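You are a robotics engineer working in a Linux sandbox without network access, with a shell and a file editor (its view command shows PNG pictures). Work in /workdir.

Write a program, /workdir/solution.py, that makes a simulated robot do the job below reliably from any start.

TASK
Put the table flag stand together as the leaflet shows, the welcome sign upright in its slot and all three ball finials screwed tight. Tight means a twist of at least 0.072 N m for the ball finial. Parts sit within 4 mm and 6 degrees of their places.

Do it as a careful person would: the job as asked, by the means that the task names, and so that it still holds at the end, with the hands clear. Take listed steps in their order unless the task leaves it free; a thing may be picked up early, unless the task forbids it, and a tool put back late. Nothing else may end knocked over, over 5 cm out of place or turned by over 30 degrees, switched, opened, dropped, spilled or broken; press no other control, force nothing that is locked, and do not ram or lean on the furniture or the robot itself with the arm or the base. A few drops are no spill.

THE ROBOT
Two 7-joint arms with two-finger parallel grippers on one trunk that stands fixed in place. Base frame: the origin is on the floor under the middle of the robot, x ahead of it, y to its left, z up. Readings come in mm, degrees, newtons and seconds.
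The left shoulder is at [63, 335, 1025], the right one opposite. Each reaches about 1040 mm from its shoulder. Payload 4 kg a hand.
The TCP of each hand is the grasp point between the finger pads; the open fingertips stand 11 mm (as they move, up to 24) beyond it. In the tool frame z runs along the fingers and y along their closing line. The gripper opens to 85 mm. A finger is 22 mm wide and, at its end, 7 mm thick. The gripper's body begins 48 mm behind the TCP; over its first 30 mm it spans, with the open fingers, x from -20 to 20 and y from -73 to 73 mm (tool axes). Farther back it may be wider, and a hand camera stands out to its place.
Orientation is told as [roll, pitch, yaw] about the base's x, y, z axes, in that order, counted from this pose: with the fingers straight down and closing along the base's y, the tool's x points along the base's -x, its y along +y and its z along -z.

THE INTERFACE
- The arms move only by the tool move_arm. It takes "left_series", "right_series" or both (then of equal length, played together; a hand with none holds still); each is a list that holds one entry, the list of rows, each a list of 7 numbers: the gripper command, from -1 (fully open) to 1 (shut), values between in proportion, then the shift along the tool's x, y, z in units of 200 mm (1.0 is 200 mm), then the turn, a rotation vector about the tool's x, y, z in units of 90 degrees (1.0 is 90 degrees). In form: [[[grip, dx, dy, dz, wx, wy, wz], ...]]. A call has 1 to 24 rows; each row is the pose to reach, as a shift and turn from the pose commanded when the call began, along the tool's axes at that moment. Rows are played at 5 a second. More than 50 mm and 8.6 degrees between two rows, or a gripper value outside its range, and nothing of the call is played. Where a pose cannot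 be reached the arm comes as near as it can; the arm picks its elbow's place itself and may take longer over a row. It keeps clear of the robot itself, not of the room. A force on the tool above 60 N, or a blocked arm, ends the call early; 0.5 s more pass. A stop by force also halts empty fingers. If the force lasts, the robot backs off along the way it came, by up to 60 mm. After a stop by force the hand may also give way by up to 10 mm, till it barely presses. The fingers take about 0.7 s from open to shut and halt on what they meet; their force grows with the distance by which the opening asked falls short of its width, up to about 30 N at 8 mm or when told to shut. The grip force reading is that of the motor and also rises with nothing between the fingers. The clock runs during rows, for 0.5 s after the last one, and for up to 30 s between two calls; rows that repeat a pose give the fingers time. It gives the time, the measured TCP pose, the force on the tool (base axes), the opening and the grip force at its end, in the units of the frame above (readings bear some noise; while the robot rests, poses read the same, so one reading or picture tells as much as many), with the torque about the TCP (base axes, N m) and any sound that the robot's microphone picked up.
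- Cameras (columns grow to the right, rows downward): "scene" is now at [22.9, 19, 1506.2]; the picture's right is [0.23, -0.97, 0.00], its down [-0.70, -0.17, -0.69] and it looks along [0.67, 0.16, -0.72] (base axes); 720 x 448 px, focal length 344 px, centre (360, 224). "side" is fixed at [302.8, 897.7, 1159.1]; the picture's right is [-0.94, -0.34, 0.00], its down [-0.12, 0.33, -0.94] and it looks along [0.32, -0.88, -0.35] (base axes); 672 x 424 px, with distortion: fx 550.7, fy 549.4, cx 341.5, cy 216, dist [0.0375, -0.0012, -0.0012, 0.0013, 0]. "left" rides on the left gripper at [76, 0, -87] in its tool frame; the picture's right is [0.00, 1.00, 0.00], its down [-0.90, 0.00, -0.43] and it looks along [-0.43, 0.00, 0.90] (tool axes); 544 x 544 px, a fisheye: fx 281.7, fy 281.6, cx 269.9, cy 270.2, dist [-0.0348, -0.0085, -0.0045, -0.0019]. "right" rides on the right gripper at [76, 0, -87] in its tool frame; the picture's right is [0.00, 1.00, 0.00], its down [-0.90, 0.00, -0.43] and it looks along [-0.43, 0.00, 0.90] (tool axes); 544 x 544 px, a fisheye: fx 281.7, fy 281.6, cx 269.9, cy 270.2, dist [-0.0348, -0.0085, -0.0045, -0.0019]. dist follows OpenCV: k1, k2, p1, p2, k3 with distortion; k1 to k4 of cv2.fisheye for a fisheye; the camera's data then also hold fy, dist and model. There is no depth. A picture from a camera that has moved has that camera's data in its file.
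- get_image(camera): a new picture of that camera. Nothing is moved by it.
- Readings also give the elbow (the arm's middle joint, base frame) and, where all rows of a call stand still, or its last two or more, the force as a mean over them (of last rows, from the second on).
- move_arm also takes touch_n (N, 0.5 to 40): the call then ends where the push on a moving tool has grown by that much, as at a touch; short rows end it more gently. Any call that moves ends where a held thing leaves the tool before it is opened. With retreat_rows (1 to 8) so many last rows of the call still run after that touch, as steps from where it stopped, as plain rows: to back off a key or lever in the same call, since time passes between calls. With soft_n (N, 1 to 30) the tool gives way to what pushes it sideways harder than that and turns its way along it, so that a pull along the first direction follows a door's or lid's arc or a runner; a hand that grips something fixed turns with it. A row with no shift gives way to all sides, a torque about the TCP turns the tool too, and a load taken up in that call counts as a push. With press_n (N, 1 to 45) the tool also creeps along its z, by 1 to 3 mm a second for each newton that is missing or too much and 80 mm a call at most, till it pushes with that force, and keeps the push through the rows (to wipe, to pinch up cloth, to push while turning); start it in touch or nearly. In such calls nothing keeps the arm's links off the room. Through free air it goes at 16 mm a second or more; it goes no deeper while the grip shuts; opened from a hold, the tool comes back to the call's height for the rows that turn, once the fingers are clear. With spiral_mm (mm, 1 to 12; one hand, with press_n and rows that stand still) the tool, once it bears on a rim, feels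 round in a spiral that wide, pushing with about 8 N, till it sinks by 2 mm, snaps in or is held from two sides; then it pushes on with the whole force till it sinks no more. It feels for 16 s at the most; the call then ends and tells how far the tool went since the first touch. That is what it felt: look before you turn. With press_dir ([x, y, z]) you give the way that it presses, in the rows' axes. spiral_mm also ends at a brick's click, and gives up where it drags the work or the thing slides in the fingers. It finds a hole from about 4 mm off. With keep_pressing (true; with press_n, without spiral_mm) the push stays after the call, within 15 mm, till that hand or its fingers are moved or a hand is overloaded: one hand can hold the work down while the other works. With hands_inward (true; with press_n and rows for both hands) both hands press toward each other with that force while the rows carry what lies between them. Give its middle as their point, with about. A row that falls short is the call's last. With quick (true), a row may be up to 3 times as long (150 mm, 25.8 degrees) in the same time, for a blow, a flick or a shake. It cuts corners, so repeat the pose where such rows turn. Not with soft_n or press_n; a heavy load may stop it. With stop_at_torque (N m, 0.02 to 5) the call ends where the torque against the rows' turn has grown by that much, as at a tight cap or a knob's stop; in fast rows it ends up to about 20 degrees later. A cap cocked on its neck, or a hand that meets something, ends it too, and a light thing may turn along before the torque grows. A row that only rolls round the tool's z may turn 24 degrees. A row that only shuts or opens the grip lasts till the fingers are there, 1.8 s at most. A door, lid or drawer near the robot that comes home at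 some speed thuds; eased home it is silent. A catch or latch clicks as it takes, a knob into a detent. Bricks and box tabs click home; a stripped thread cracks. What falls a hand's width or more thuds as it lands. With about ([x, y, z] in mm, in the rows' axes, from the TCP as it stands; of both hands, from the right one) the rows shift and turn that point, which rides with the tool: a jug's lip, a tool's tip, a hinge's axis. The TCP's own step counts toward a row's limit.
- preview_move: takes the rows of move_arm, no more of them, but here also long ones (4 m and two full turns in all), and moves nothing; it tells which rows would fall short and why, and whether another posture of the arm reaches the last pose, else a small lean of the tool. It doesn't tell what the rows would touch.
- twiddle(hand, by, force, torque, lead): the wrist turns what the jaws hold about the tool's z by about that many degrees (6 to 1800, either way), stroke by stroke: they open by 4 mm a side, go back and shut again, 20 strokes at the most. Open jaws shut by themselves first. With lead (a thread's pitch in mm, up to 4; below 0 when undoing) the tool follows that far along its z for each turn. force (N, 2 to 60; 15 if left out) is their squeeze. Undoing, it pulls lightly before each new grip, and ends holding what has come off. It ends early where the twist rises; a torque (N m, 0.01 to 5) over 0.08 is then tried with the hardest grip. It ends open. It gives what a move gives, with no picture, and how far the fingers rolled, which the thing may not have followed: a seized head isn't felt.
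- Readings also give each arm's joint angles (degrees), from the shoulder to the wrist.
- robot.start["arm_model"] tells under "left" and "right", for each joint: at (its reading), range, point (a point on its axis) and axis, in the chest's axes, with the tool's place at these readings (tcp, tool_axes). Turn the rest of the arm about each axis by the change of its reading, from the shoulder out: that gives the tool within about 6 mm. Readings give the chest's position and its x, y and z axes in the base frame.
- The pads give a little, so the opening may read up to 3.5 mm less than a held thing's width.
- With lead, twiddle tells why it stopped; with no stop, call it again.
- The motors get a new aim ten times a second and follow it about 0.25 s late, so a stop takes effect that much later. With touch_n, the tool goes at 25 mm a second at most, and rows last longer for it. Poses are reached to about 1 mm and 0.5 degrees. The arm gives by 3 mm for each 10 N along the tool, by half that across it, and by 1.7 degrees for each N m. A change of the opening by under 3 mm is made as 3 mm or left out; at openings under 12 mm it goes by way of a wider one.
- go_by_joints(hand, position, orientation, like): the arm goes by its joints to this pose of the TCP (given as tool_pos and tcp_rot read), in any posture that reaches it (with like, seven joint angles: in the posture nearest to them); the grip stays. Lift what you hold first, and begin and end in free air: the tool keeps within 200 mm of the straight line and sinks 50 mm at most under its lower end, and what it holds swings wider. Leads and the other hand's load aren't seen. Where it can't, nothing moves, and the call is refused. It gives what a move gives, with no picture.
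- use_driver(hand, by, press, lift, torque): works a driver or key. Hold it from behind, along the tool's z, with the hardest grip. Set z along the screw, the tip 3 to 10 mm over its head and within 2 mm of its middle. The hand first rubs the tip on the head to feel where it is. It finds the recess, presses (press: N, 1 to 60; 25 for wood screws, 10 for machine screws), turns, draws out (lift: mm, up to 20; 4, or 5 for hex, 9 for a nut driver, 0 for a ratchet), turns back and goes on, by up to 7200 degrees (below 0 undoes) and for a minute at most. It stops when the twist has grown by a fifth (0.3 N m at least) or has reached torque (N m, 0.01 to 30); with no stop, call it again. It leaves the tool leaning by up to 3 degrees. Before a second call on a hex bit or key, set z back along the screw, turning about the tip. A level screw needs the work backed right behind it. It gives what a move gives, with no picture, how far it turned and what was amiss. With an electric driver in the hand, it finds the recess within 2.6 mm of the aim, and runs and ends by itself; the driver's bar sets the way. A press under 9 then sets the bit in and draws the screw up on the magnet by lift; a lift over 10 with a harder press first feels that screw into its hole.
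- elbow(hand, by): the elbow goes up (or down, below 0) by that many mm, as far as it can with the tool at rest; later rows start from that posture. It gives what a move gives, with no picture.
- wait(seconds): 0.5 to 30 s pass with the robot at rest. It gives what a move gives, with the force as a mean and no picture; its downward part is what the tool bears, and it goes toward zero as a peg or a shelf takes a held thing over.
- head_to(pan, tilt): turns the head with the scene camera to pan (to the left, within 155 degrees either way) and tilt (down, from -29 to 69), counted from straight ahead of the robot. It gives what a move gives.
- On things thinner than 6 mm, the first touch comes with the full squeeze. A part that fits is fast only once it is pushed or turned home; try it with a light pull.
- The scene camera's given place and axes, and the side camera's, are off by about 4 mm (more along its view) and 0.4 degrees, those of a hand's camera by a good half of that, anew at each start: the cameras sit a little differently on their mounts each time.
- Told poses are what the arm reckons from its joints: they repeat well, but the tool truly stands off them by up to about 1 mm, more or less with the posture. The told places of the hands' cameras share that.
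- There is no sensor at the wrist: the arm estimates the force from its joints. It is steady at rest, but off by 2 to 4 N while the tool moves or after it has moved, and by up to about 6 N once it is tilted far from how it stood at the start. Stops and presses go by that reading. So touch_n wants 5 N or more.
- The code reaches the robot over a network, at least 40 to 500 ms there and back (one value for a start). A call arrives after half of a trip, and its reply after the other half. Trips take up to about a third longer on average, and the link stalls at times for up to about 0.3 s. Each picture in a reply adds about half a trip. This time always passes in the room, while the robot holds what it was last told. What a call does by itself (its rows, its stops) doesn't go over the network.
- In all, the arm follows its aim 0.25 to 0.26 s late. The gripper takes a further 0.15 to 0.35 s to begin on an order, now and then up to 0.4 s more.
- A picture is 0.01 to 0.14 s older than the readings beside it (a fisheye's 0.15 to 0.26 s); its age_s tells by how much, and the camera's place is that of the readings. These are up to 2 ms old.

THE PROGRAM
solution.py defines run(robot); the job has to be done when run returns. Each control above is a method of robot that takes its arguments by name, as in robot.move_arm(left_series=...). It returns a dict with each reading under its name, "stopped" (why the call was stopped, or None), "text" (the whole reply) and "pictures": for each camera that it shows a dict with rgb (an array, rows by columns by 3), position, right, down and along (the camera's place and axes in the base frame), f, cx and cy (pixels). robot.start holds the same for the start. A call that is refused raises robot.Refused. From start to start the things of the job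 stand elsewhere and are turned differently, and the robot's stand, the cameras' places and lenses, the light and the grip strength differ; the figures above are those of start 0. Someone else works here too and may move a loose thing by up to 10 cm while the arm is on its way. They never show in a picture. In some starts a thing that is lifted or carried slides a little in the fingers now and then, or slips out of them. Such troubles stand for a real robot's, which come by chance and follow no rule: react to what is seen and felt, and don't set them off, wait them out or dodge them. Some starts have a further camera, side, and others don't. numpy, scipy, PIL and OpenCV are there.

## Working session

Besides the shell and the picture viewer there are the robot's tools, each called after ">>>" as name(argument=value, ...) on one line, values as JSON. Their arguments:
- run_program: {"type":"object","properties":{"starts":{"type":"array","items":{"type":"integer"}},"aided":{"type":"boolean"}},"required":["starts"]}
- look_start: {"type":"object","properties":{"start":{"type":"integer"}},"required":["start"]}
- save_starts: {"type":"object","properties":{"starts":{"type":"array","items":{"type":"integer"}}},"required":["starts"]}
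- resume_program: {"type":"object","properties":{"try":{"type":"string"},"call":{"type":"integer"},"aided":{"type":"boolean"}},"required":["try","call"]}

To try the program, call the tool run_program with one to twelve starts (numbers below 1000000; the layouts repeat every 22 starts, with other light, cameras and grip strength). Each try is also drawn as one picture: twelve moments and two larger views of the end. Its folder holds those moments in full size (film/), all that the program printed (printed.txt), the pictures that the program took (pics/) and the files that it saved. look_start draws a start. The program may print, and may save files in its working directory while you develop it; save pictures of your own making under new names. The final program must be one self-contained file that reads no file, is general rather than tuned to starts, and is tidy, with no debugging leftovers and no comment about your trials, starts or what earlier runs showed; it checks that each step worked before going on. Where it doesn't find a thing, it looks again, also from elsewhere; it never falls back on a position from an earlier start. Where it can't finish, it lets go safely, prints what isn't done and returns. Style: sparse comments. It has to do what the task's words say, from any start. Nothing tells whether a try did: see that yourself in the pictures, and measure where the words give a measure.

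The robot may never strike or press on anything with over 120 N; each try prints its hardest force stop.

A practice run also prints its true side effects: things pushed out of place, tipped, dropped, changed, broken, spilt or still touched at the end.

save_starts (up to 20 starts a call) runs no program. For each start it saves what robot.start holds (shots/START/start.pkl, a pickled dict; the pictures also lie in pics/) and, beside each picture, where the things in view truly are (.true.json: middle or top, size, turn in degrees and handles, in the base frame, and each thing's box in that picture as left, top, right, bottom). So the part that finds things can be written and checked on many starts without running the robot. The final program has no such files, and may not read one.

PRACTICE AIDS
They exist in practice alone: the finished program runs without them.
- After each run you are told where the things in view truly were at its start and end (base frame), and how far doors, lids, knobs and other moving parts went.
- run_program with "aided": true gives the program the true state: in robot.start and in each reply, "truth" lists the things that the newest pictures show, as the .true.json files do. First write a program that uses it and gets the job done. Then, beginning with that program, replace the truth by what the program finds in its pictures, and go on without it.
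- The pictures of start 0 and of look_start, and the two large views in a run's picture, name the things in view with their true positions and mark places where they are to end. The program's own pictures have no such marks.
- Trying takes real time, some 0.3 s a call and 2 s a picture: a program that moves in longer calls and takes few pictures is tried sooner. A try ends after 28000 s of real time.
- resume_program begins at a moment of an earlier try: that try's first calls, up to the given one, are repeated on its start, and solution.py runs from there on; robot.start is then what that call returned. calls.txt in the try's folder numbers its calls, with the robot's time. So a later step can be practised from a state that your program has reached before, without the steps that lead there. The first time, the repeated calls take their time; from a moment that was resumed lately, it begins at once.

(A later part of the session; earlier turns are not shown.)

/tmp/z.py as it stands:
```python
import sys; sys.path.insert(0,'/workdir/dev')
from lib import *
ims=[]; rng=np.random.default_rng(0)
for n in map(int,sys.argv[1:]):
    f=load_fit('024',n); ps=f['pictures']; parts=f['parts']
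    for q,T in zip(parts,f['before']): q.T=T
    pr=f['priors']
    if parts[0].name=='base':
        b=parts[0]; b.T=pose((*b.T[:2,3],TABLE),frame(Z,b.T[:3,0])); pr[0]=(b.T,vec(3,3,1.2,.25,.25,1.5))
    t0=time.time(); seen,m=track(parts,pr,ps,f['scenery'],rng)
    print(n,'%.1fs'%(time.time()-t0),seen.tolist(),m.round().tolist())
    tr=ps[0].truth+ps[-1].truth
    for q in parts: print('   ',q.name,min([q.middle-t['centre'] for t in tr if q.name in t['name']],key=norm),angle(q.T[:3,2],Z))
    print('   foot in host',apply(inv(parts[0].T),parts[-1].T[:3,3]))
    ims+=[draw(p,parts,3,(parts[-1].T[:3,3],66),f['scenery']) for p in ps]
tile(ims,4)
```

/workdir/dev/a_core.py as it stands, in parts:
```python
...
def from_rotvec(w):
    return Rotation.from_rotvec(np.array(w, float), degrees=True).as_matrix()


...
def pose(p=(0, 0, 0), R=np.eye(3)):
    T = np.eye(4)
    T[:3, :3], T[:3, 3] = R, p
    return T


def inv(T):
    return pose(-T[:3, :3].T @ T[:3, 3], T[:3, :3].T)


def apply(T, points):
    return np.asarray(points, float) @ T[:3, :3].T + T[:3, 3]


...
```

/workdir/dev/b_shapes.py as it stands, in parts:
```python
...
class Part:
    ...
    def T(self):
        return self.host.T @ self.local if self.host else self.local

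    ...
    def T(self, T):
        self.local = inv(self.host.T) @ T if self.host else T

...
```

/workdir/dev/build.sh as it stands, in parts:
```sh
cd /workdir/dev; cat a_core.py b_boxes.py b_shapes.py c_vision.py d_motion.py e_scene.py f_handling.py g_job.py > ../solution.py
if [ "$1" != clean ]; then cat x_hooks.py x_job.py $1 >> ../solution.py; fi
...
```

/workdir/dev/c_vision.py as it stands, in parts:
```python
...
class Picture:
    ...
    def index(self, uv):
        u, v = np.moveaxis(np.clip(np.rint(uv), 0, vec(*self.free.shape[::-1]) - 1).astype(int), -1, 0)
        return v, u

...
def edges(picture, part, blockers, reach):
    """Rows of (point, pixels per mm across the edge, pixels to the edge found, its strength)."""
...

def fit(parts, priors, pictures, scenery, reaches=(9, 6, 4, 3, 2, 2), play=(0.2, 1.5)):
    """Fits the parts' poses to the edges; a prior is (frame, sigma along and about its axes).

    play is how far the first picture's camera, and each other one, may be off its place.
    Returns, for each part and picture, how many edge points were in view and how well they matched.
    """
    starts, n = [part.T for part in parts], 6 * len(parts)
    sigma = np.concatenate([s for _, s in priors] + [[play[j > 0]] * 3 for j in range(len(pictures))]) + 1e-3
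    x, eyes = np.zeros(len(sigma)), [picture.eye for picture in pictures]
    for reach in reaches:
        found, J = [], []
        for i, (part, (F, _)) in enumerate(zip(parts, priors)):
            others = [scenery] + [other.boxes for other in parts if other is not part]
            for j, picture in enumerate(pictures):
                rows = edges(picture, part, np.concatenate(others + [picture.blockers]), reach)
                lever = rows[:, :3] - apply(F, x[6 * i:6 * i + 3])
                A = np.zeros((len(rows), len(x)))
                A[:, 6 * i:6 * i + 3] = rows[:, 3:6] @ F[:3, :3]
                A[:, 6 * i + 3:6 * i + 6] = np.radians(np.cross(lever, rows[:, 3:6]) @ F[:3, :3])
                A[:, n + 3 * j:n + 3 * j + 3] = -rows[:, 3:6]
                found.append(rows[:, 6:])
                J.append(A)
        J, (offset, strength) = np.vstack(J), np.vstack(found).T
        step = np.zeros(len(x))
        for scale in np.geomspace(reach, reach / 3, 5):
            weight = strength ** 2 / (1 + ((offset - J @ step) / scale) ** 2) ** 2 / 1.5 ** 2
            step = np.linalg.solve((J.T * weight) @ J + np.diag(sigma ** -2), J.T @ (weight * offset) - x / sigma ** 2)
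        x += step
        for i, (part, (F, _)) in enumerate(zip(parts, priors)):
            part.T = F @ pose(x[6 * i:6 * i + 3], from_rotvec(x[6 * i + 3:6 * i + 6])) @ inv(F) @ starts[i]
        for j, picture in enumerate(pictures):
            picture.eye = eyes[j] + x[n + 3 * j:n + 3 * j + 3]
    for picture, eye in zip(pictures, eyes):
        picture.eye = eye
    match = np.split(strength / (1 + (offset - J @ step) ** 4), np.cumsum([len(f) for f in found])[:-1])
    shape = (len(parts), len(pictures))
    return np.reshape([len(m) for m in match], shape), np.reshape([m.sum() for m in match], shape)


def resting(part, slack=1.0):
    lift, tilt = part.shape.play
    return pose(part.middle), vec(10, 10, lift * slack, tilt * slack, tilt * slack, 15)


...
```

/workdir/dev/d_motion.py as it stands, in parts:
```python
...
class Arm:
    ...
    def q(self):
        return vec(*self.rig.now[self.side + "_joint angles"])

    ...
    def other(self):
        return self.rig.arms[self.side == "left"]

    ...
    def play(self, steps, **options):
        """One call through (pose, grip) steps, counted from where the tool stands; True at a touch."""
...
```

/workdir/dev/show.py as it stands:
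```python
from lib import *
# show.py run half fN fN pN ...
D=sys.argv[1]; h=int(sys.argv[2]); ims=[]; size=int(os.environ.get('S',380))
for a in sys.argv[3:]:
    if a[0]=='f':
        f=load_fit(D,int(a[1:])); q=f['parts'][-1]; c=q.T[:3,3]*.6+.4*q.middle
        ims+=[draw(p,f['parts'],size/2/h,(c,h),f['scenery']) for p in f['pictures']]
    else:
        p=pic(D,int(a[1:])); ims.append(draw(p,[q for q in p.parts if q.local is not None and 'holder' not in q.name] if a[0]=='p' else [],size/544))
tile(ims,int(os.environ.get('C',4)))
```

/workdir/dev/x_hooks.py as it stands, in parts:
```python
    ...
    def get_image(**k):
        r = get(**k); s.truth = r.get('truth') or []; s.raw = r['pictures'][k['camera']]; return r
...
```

View /tmp/m.png

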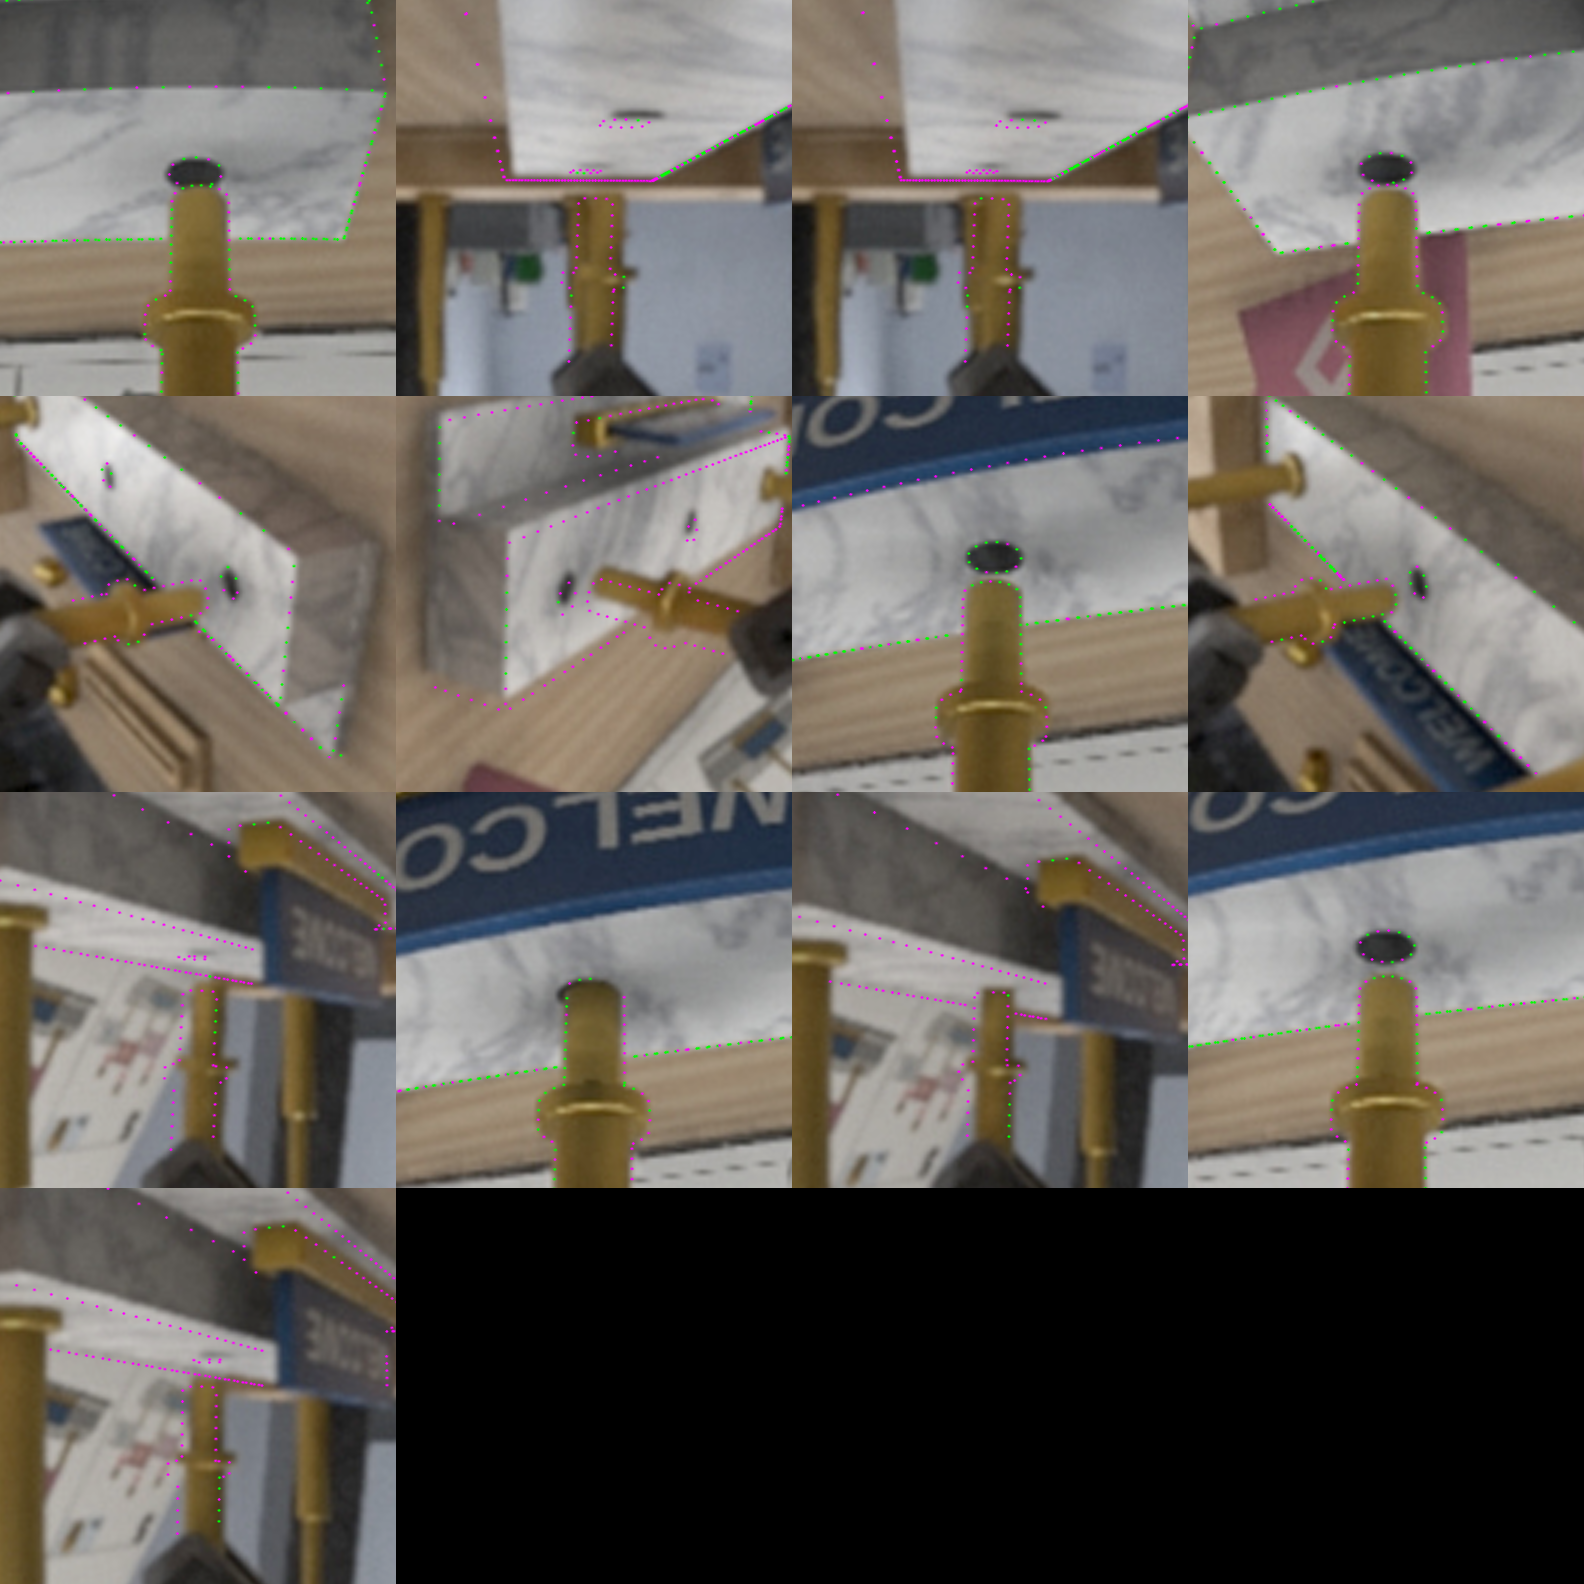

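```bash
cd /workdir/dev && python - <<'E'
s=open('c_vision.py').read()
a=s.index("def fit("); b=s.index("def resting")
s=s[:a]+'''def fit(parts, priors, pictures, scenery, reaches=(9, 6, 4, 3, 2, 2), play=(0.2, 1.5)):
    """Fits the parts' poses to the edges; a prior is (frame, sigma along and about its axes).

    play is how far the first picture's camera, and each other one, may be off its place. Blur may widen or
    narrow an outline, so that is left free too. Returns, for each part and picture, how many edge points
    were in view and how well they matched.
    """
    starts, eyes = [part.T for part in parts], [picture.eye for picture in pictures]
    shape, n = (len(parts), len(pictures)), 6 * len(parts)
    m = n + 3 * len(pictures)
    sigma = np.concatenate([s for _, s in priors] + [[play[j > 0]] * 3 for j in range(len(pictures))]
                           + [np.full(np.prod(shape), 0.5)]) + 1e-3
    x = np.zeros(len(sigma))
    for reach in reaches:
        found, J = [], []
        for i, (part, (F, _)) in enumerate(zip(parts, priors)):
            others = [scenery] + [other.boxes for other in parts if other is not part]
            for j, picture in enumerate(pictures):
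                rows = edges(picture, part, np.concatenate(others + [picture.blockers]), reach)
                lever = rows[:, :3] - apply(F, x[6 * i:6 * i + 3])
                A = np.zeros((len(rows), len(x)))
                A[:, 6 * i:6 * i + 3] = rows[:, 3:6] @ F[:3, :3]
                A[:, 6 * i + 3:6 * i + 6] = np.radians(np.cross(lever, rows[:, 3:6]) @ F[:3, :3])
                A[:, n + 3 * j:n + 3 * j + 3] = -rows[:, 3:6]
                A[:, m + len(J)] = 1
                found.append(rows[:, 6:])
                J.append(A)
        J, (offset, strength) = np.vstack(J), np.vstack(found).T
        step = np.zeros(len(x))
        for scale in np.geomspace(reach, reach / 3, 5):
            weight = strength ** 2 / (1 + ((offset - J @ step) / scale) ** 2) ** 2 / 1.5 ** 2
            step = np.linalg.solve((J.T * weight) @ J + np.diag(sigma ** -2), J.T @ (weight * offset) - x / sigma ** 2)
        x[:m] += step[:m]
        for i, (part, (F, _)) in enumerate(zip(parts, priors)):
            part.T = F @ pose(x[6 * i:6 * i + 3], from_rotvec(x[6 * i + 3:6 * i + 6])) @ inv(F) @ starts[i]
        for j, picture in enumerate(pictures):
            picture.eye = eyes[j] + x[n + 3 * j:n + 3 * j + 3]
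    for picture, eye in zip(pictures, eyes):
        picture.eye = eye
    match = np.split(strength / (1 + (offset - J @ step) ** 4), np.cumsum([len(f) for f in found])[:-1])
    return np.reshape([len(k) for k in match], shape), np.reshape([k.sum() for k in match], shape)


'''+s[b:]
open('c_vision.py','w').write(s)
E
cat >> lib.py <<'E'
def settle(parts,ps,scenery):
    src=open('/workdir/dev/c_vision.py').read(); src=src[src.index('def fit('):src.index('def resting')].replace('def fit(','def _f(').replace('        picture.eye = eye\n','        pass\n')
    exec(src,globals()); _f(parts,[(q.T,np.zeros(6)) for q in parts],ps,scenery,(7,5,3,2,2))
E
sed -i 's/^    ims+=\[draw(p,parts,3/    settle(parts,ps,f["scenery"]); print([p.eye-p.told for p in ps]); ims+=[draw(p,parts,3/' /tmp/z.py
sed -i "s/f=load_fit(D,int(a\[1:\])); q=/f=load_fit(D,int(a[1:])); settle(f['parts'],f['pictures'],f['scenery']); q=/" show.py
python /tmp/z.py 12 20 28 30 32
```

```text
12 0.4s [[545, 371, 372], [104, 65, 64]] [[402.0, 206.0, 198.0], [66.0, 19.0, 24.0]]
    base [ 2.32 -0.08  0.8 ] 0.15647580009345233
    short mast [ 1.77 -0.74  0.52] 1.0009567975923215
   foot in host [-90.68  11.15  37.47]
[array([2.9 , 0.66, 0.3 ]), array([-0.06, -0.38,  2.92]), array([-0.02, -0.38,  2.84])]
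20 0.4s [[490, 201, 213], [108, 41, 78]] [[347.0, 125.0, 115.0], [62.0, 18.0, 54.0]]
    base [ 2.48 -0.43  0.51] 0.05858566223575525
    short mast [ 2.05 -0.81 -0.21] 2.6795941195039155
   foot in host [88.82 10.44 38.76]
[array([ 2.97, -0.18,  0.31]), array([-1.34, -1.19, -1.8 ]), array([ 5.02, -0.24,  3.17])]
28 0.4s [[630, 207, 205], [81, 69, 52]] [[470.0, 120.0, 81.0], [54.0, 32.0, 36.0]]
    base [ 2.33 -0.19  0.46] 0.07757079983314281
    tall mast [ 1.27 -0.47 -0.29] 2.2468198428251274
   foot in host [-0.41 11.65 38.31]
[array([ 3.  , -0.23,  0.29]), array([-1.54, -1.7 , -2.22]), array([-0.02,  0.16,  3.41])]
30 0.3s [[607, 192], [70, 56]] [[449.0, 78.0], [50.0, 35.0]]
    base [ 2.33 -0.2   0.44] 0.11563222546315871
    tall mast [ 1.55 -0.77  0.2 ] 1.4647018781523116
   foot in host [-0.41 14.83 28.77]
[array([ 2.99, -0.18,  0.39]), array([-0.09,  0.45,  3.48])]
32 0.3s [[606, 203], [91, 50]] [[463.0, 81.0], [64.0, 35.0]]
    base [2.12 0.06 0.71] 0.1540117600450745
    tall mast [ 1.2  -0.16  0.14] 1.1481826138581888
   foot in host [ 0.3  16.54 36.42]
[array([ 3.01, -0.16,  0.34]), array([-0.27,  0.64,  3.7 ])]
```

View /tmp/m.png

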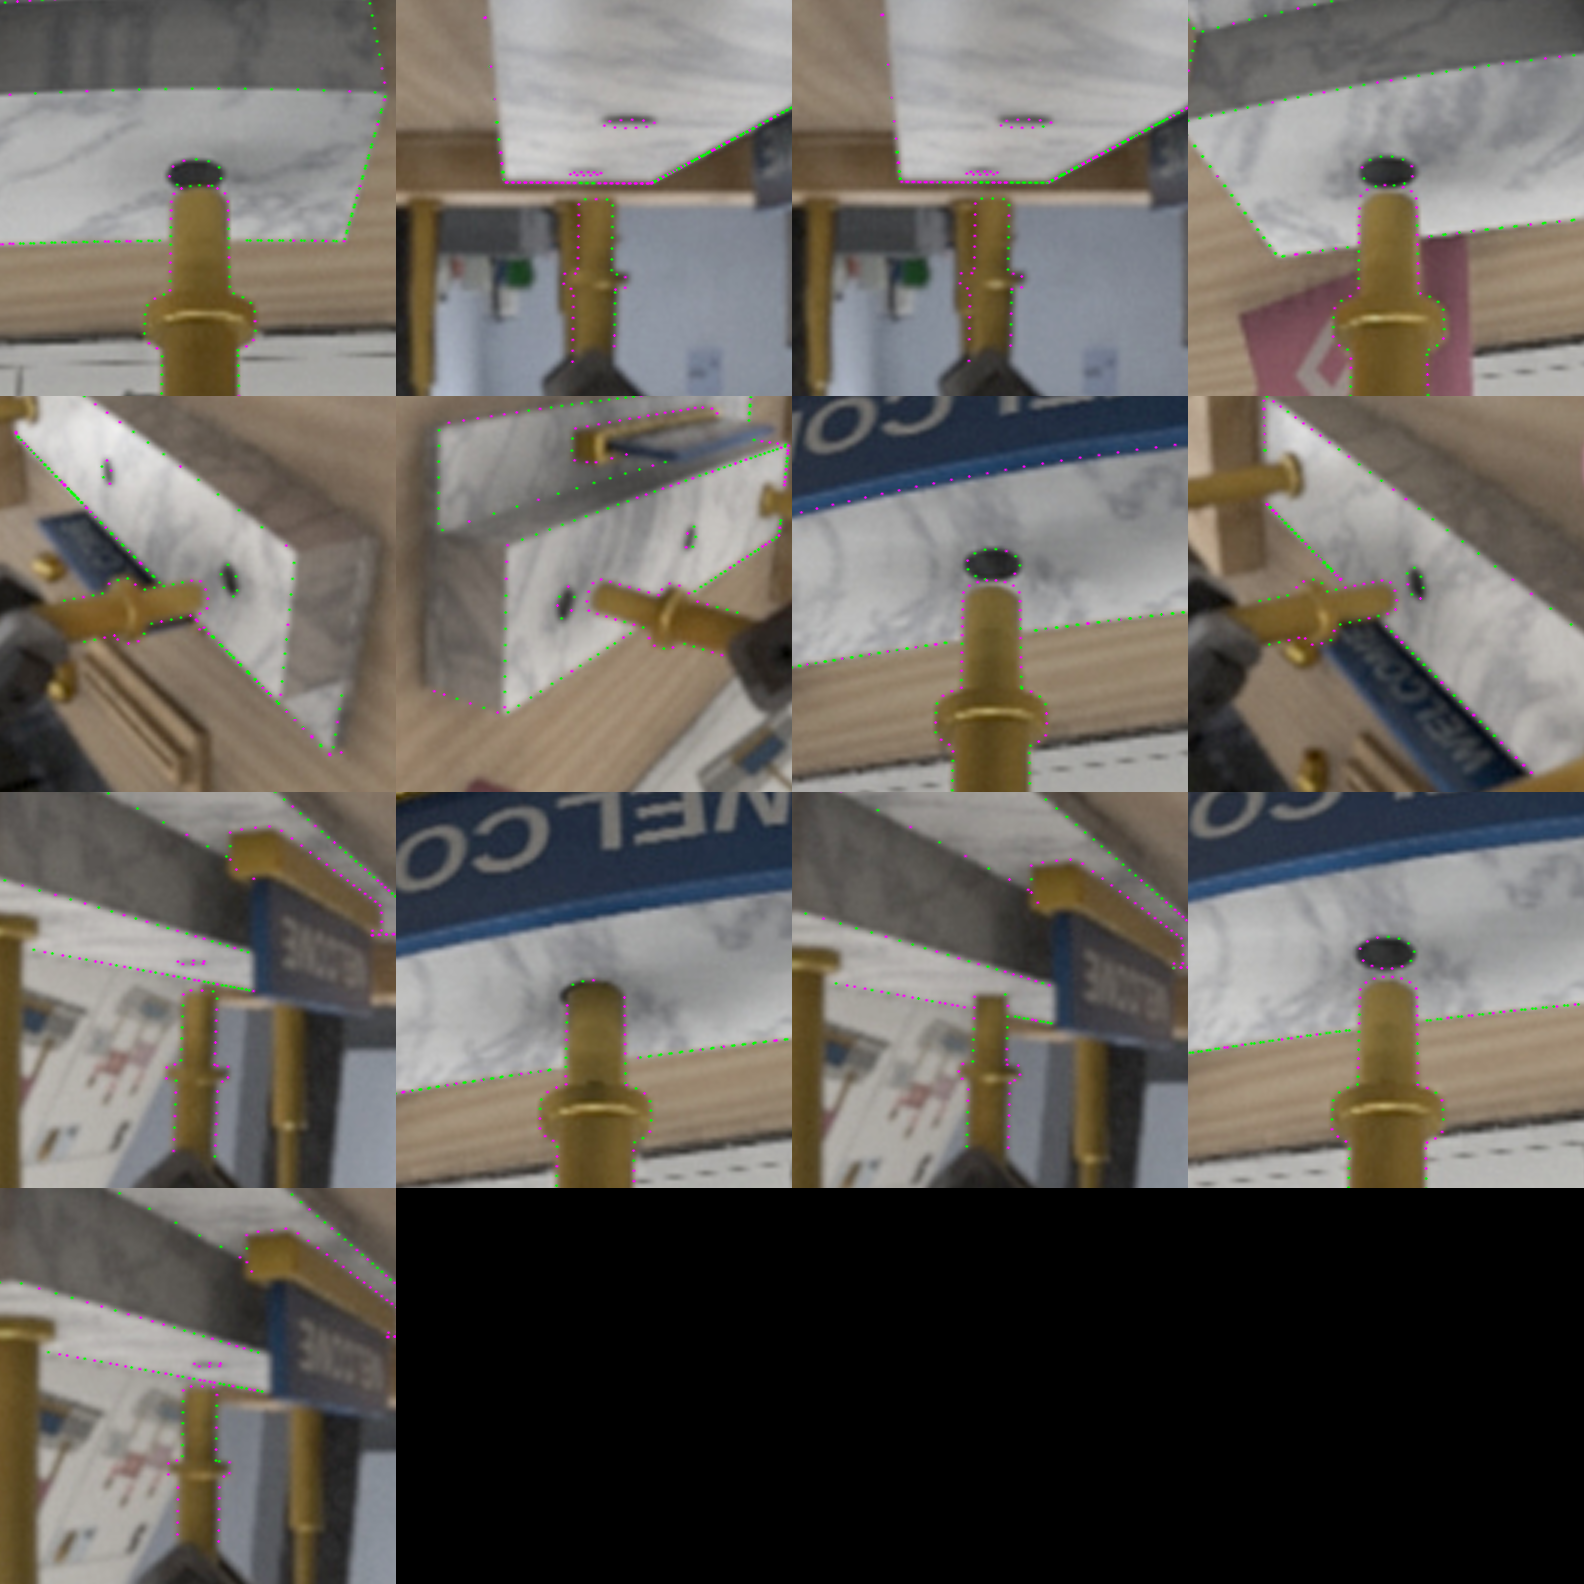

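```bash
cd /workdir && grep -n -E "\b(46[6-9]|47[0-2]|137[2-9])\.[0-9]" runs/024*/calls.txt | cut -c1-150; cat > solution.py <<'E'
import numpy as np
from scipy.spatial.transform import Rotation
def run(robot):
    s=robot.start; h='left'
    R=Rotation.from_euler('xyz',s[h+'_tcp_rot'],degrees=True).as_matrix()@np.diag([-1.,1,-1])
    d=R.T@[0,0,-1.]
    print(s['clock'],s[h+'_tool_pos'],s[h+'_wrist_force'])
    r=robot.move_arm(left_series=[[[1,*(-d*3/200),0,0,0]]])
    print(r['clock'],r[h+'_tool_pos'],r[h+'_wrist_force'])
    r=robot.move_arm(left_series=[[[1,0,0,0,0,0,0]]*3],press_n=8,spiral_mm=4,press_dir=d.tolist())
    print(r['text'])
    print({k:v for k,v in r.items() if k not in ('text','pictures','truth') and not k.startswith(('right','chest'))})
    r=robot.get_image(camera='left'); print([t for t in r['truth'] if 'tall' in t['name'] or 'base' in t['name'] or 'red' in t['name']])
E
```

```text
256:256 466.5 s move_arm
257:257 467.9 s move_arm
258:258 468.8 s move_arm
259:259 469.9 s move_arm
260:260 471.0 s wait
261:261 471.1 s get_image
262:262 472.4 s wait
263:263 472.5 s get_image
746:746 1372.3 s move_arm
747:747 1374.1 s move_arm
748:748 1375.0 s move_arm
749:749 1376.4 s move_arm
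750:750 1377.5 s wait
751:751 1377.6 s get_image
752:752 1378.9 s wait
753:753 1379.0 s get_image
```

>>> resume_program(try="024_start7", call=259, aided=true)

```text
start 7: the program ran to its end; ended at 475 s after 3 calls; force stops 0; side effects: flags mast1 is still touched; picture: runs/025_start7/film.png
truly, at the start (base frame, mm): flag stand base middle [712.0, 164.0, 755.0], turned -95.0 degrees; short mast middle [672.0, 410.0, 816.0], turned 0.0 degrees; pink flag middle [803.0, 28.0, 767.0], turned -73.0 degrees; tall mast middle [812.0, 411.0, 833.0], turned 0.0 degrees; red flag middle [642.0, -217.0, 767.0], turned -60.0 degrees; short mast middle [742.0, 411.0, 816.0], turned 0.0 degrees; white flag middle [561.0, 7.0, 767.0], turned -6.0 degrees; welcome sign middle [592.0, 196.0, 766.0], turned -87.0 degrees; ball finial middle [625.0, 312.0, 749.0], turned 105.0 degrees; ball finial middle [536.0, 170.0, 749.0], turned -175.0 degrees; ball finial middle [551.0, 306.0, 749.0], turned -10.0 degrees; sign holder middle [592.0, 196.0, 748.0], turned -87.0 degrees; mast holder middle [742.0, 411.0, 754.0], turned -90.0 degrees; flag holder middle [735.0, -127.0, 761.0], turned -92.0 degrees
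truly, at the end (base frame, mm): flag stand base middle [712.0, 164.0, 755.0], turned -95.0 degrees; short mast middle [735.0, 253.0, 818.0], turned 76.0 degrees; pink flag middle [803.0, 28.0, 767.0], turned -73.0 degrees; tall mast middle [729.0, 162.0, 835.0], turned 30.0 degrees; red flag middle [642.0, -217.0, 767.0], turned -60.0 degrees; short mast middle [719.0, 74.0, 818.0], turned -41.0 degrees; white flag middle [561.0, 7.0, 767.0], turned -6.0 degrees; welcome sign middle [688.0, 167.0, 766.0], turned -95.0 degrees; ball finial middle [625.0, 312.0, 749.0], turned 105.0 degrees; ball finial middle [536.0, 170.0, 749.0], turned -175.0 degrees; ball finial middle [551.0, 306.0, 749.0], turned -10.0 degrees; sign holder middle [594.0, 196.0, 748.0], turned -86.0 degrees; flag holder middle [735.0, -127.0, 761.0], turned -92.0 degrees; leaflet middle [961.0, 229.0, 873.0], turned -91.0 degrees; mast holder middle [742.0, 411.0, 754.0], turned -90.0 degrees
469.9 [720.9, 164.8, 835.9] [1.0, 0.6, -1.4]
470.7 [721.4, 164.9, 839.1] [1.7, 0.1, -2.4]
clock: 474.7
left_tool_pos: [720.6, 165.5, 815.9]
left_tcp_rot: [0.4, -43.6, -20.1]
left_wrist_force: [-0.1, 0.5, 1.2]
left_mean force: [-0.92, 0.31, 3.74]
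left_torque: [-0.01, 0.05, 0.02]
left_opening: 11.6
left_finger_force: 37.5
left_joint angles: [-10.6, 53.7, -35.0, 101.3, -46.3, -20.5, -110.4]
left_elbow: [390.1, 398.2, 1277.0]
right_tool_pos: [665.1, 53.1, 814.6]
right_tcp_rot: [-0.1, -60.1, 60.3]
right_wrist_force: [-1.5, 1.3, 1.4]
right_mean force: [-2.07, 1.47, 1.54]
right_torque: [-0.51, 0.02, 0.01]
right_opening: 85.1
right_finger_force: 0.1
right_joint angles: [10.0, 58.6, -12.2, 95.8, -120.7, 35.6, -18.9]
right_elbow: [414.2, -272.9, 1245.1]
left joints allow a turn about the tool's z of: [360.0, -160.0]
the left tool went since the first touch: [-0.6, 0.4, -19.9]
chest position: [-0.1, -0.1, 1024.8]
chest axes: [[1.0, 0.0, 0.0], [0.0, 1.0, 0.0], [0.0, 0.0, 1.0]]
head pan, tilt: [8.9, 46.5]
stopped in row 3 (left hand): it sank and bears again, or is held from two sides; the commanded pose is now the measured one
{'stopped': 'stopped in row 3 (left hand): it sank and bears again, or is held from two sides; the commanded pose is now the measured one', 'clock': 474.7, 'left_tool_pos': [720.6, 165.5, 815.9], 'left_tcp_rot': [0.4, -43.6, -20.1], 'left_wrist_force': [-0.1, 0.5, 1.2], 'left_mean force': [-0.92, 0.31, 3.74], 'left_torque': [-0.01, 0.05, 0.02], 'left_opening': 11.6, 'left_finger_force': 37.5, 'left_joint angles': [-10.6, 53.7, -35.0, 101.3, -46.3, -20.5, -110.4], 'left_elbow': [390.1, 398.2, 1277.0], "left joints allow a turn about the tool's z of": [360.0, -160.0], 'the left tool went since the first touch': [-0.6, 0.4, -19.9], 'head pan, tilt': [8.9, 46.5], 'stopped in row 3 (left hand)': 'it sank and bears again, or is held from two sides; the commanded pose is now the measured one'}
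[{'name': 'flag stand base', 'centre': [712.0, 164.0, 755.0], 'size': [240.0, 75.0, 30.0], 'yaw': -95.0, 'tilt': 0, 'foot_top_z': [740.0, 770.0]}, {'name': 'tall mast', 'centre': [729.0, 162.0, 835.0], 'size': [18.0, 18.0, 172.0], 'yaw': 30.0, 'tilt': 1, 'foot_top_z': [749.0, 922.0]}, {'name': 'red flag', 'centre': [642.0, -217.0, 767.0], 'size': [85.0, 14.0, 55.0], 'yaw': -60.0, 'tilt': 0, 'foot_top_z': [740.0, 795.0]}]
```

>>> resume_program(try="024_start7", call=749, aided=true)

```text
start 7: the program ran to its end; ended at 1398 s after 3 calls; force stops 0; side effects: flags red is still touched; picture: runs/026_start7/film.png
truly, at the start (base frame, mm): flag stand base middle [712.0, 164.0, 755.0], turned -95.0 degrees; short mast middle [672.0, 410.0, 816.0], turned 0.0 degrees; pink flag middle [803.0, 28.0, 767.0], turned -73.0 degrees; tall mast middle [812.0, 411.0, 833.0], turned 0.0 degrees; red flag middle [642.0, -217.0, 767.0], turned -60.0 degrees; short mast middle [742.0, 411.0, 816.0], turned 0.0 degrees; white flag middle [561.0, 7.0, 767.0], turned -6.0 degrees; welcome sign middle [592.0, 196.0, 766.0], turned -87.0 degrees; ball finial middle [625.0, 312.0, 749.0], turned 105.0 degrees; ball finial middle [536.0, 170.0, 749.0], turned -175.0 degrees; ball finial middle [551.0, 306.0, 749.0], turned -10.0 degrees; sign holder middle [592.0, 196.0, 748.0], turned -87.0 degrees; mast holder middle [742.0, 411.0, 754.0], turned -90.0 degrees; flag holder middle [735.0, -127.0, 761.0], turned -92.0 degrees
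truly, at the end (base frame, mm): flag stand base middle [712.0, 164.0, 755.0], turned -95.0 degrees; short mast middle [735.0, 253.0, 818.0], turned 76.0 degrees; pink flag middle [803.0, 28.0, 767.0], turned -73.0 degrees; tall mast middle [726.0, 164.0, 835.0], turned 47.0 degrees; red flag middle [740.0, 131.0, 887.0], turned -67.0 degrees; short mast middle [719.0, 74.0, 818.0], turned -41.0 degrees; white flag middle [561.0, 7.0, 767.0], turned -6.0 degrees; welcome sign middle [688.0, 167.0, 766.0], turned -95.0 degrees; ball finial middle [625.0, 312.0, 749.0], turned 105.0 degrees; ball finial middle [536.0, 170.0, 749.0], turned -175.0 degrees; ball finial middle [551.0, 306.0, 749.0], turned -10.0 degrees; sign holder middle [594.0, 196.0, 748.0], turned -86.0 degrees; leaflet middle [961.0, 229.0, 873.0], turned -91.0 degrees; mast holder middle [742.0, 411.0, 754.0], turned -90.0 degrees; flag holder middle [735.0, -127.0, 761.0], turned -92.0 degrees
1376.8 [732.1, 145.5, 956.5] [1.6, 0.8, 0.2]
1377.6 [732.3, 145.5, 960.0] [1.2, 0.5, -1.8]
clock: 1397.4
left_tool_pos: [732.7, 145.9, 915.0]
left_tcp_rot: [1.2, -29.6, -67.4]
left_wrist_force: [1.0, -0.3, 6.4]
left_mean force: [1.21, 0.18, 6.84]
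left_torque: [-0.15, 0.1, -0.23]
left_opening: 1.1
left_finger_force: 30.4
left_joint angles: [-20.5, 67.1, -73.0, 61.3, -133.6, -61.4, 34.8]
left_elbow: [417.1, 474.2, 1194.0]
right_tool_pos: [606.5, 127.6, 958.1]
right_tcp_rot: [74.9, 0.1, -59.9]
right_wrist_force: [-2.2, -0.1, -0.1]
right_mean force: [-2.22, -0.12, 0.43]
right_torque: [-0.17, -0.28, -0.06]
right_opening: 85.1
right_finger_force: 0.1
right_joint angles: [16.1, 56.7, -48.0, 110.6, -25.0, -66.6, 136.1]
right_elbow: [397.0, -240.1, 1260.1]
left joints allow a turn about the tool's z of: [150.0, -230.0]
the left tool went since the first touch: [0.1, 0.7, -0.7]
chest position: [-0.2, -0.1, 1024.8]
chest axes: [[1.0, 0.0, 0.0002], [0.0, 1.0, 0.0001], [-0.0002, -0.0001, 1.0]]
head pan, tilt: [8.9, 46.5]
{'stopped': None, 'clock': 1397.4, 'left_tool_pos': [732.7, 145.9, 915.0], 'left_tcp_rot': [1.2, -29.6, -67.4], 'left_wrist_force': [1.0, -0.3, 6.4], 'left_mean force': [1.21, 0.18, 6.84], 'left_torque': [-0.15, 0.1, -0.23], 'left_opening': 1.1, 'left_finger_force': 30.4, 'left_joint angles': [-20.5, 67.1, -73.0, 61.3, -133.6, -61.4, 34.8], 'left_elbow': [417.1, 474.2, 1194.0], "left joints allow a turn about the tool's z of": [150.0, -230.0], 'the left tool went since the first touch': [0.1, 0.7, -0.7], 'head pan, tilt': [8.9, 46.5]}
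[{'name': 'flag stand base', 'centre': [712.0, 164.0, 755.0], 'size': [240.0, 75.0, 30.0], 'yaw': -95.0, 'tilt': 0, 'foot_top_z': [740.0, 770.0]}, {'name': 'tall mast', 'centre': [726.0, 164.0, 835.0], 'size': [18.0, 18.0, 172.0], 'yaw': 47.0, 'tilt': 0, 'foot_top_z': [749.0, 921.0]}, {'name': 'red flag', 'centre': [740.0, 131.0, 887.0], 'size': [85.0, 14.0, 55.0], 'yaw': -67.0, 'tilt': 1, 'foot_top_z': [859.0, 914.0]}]
```

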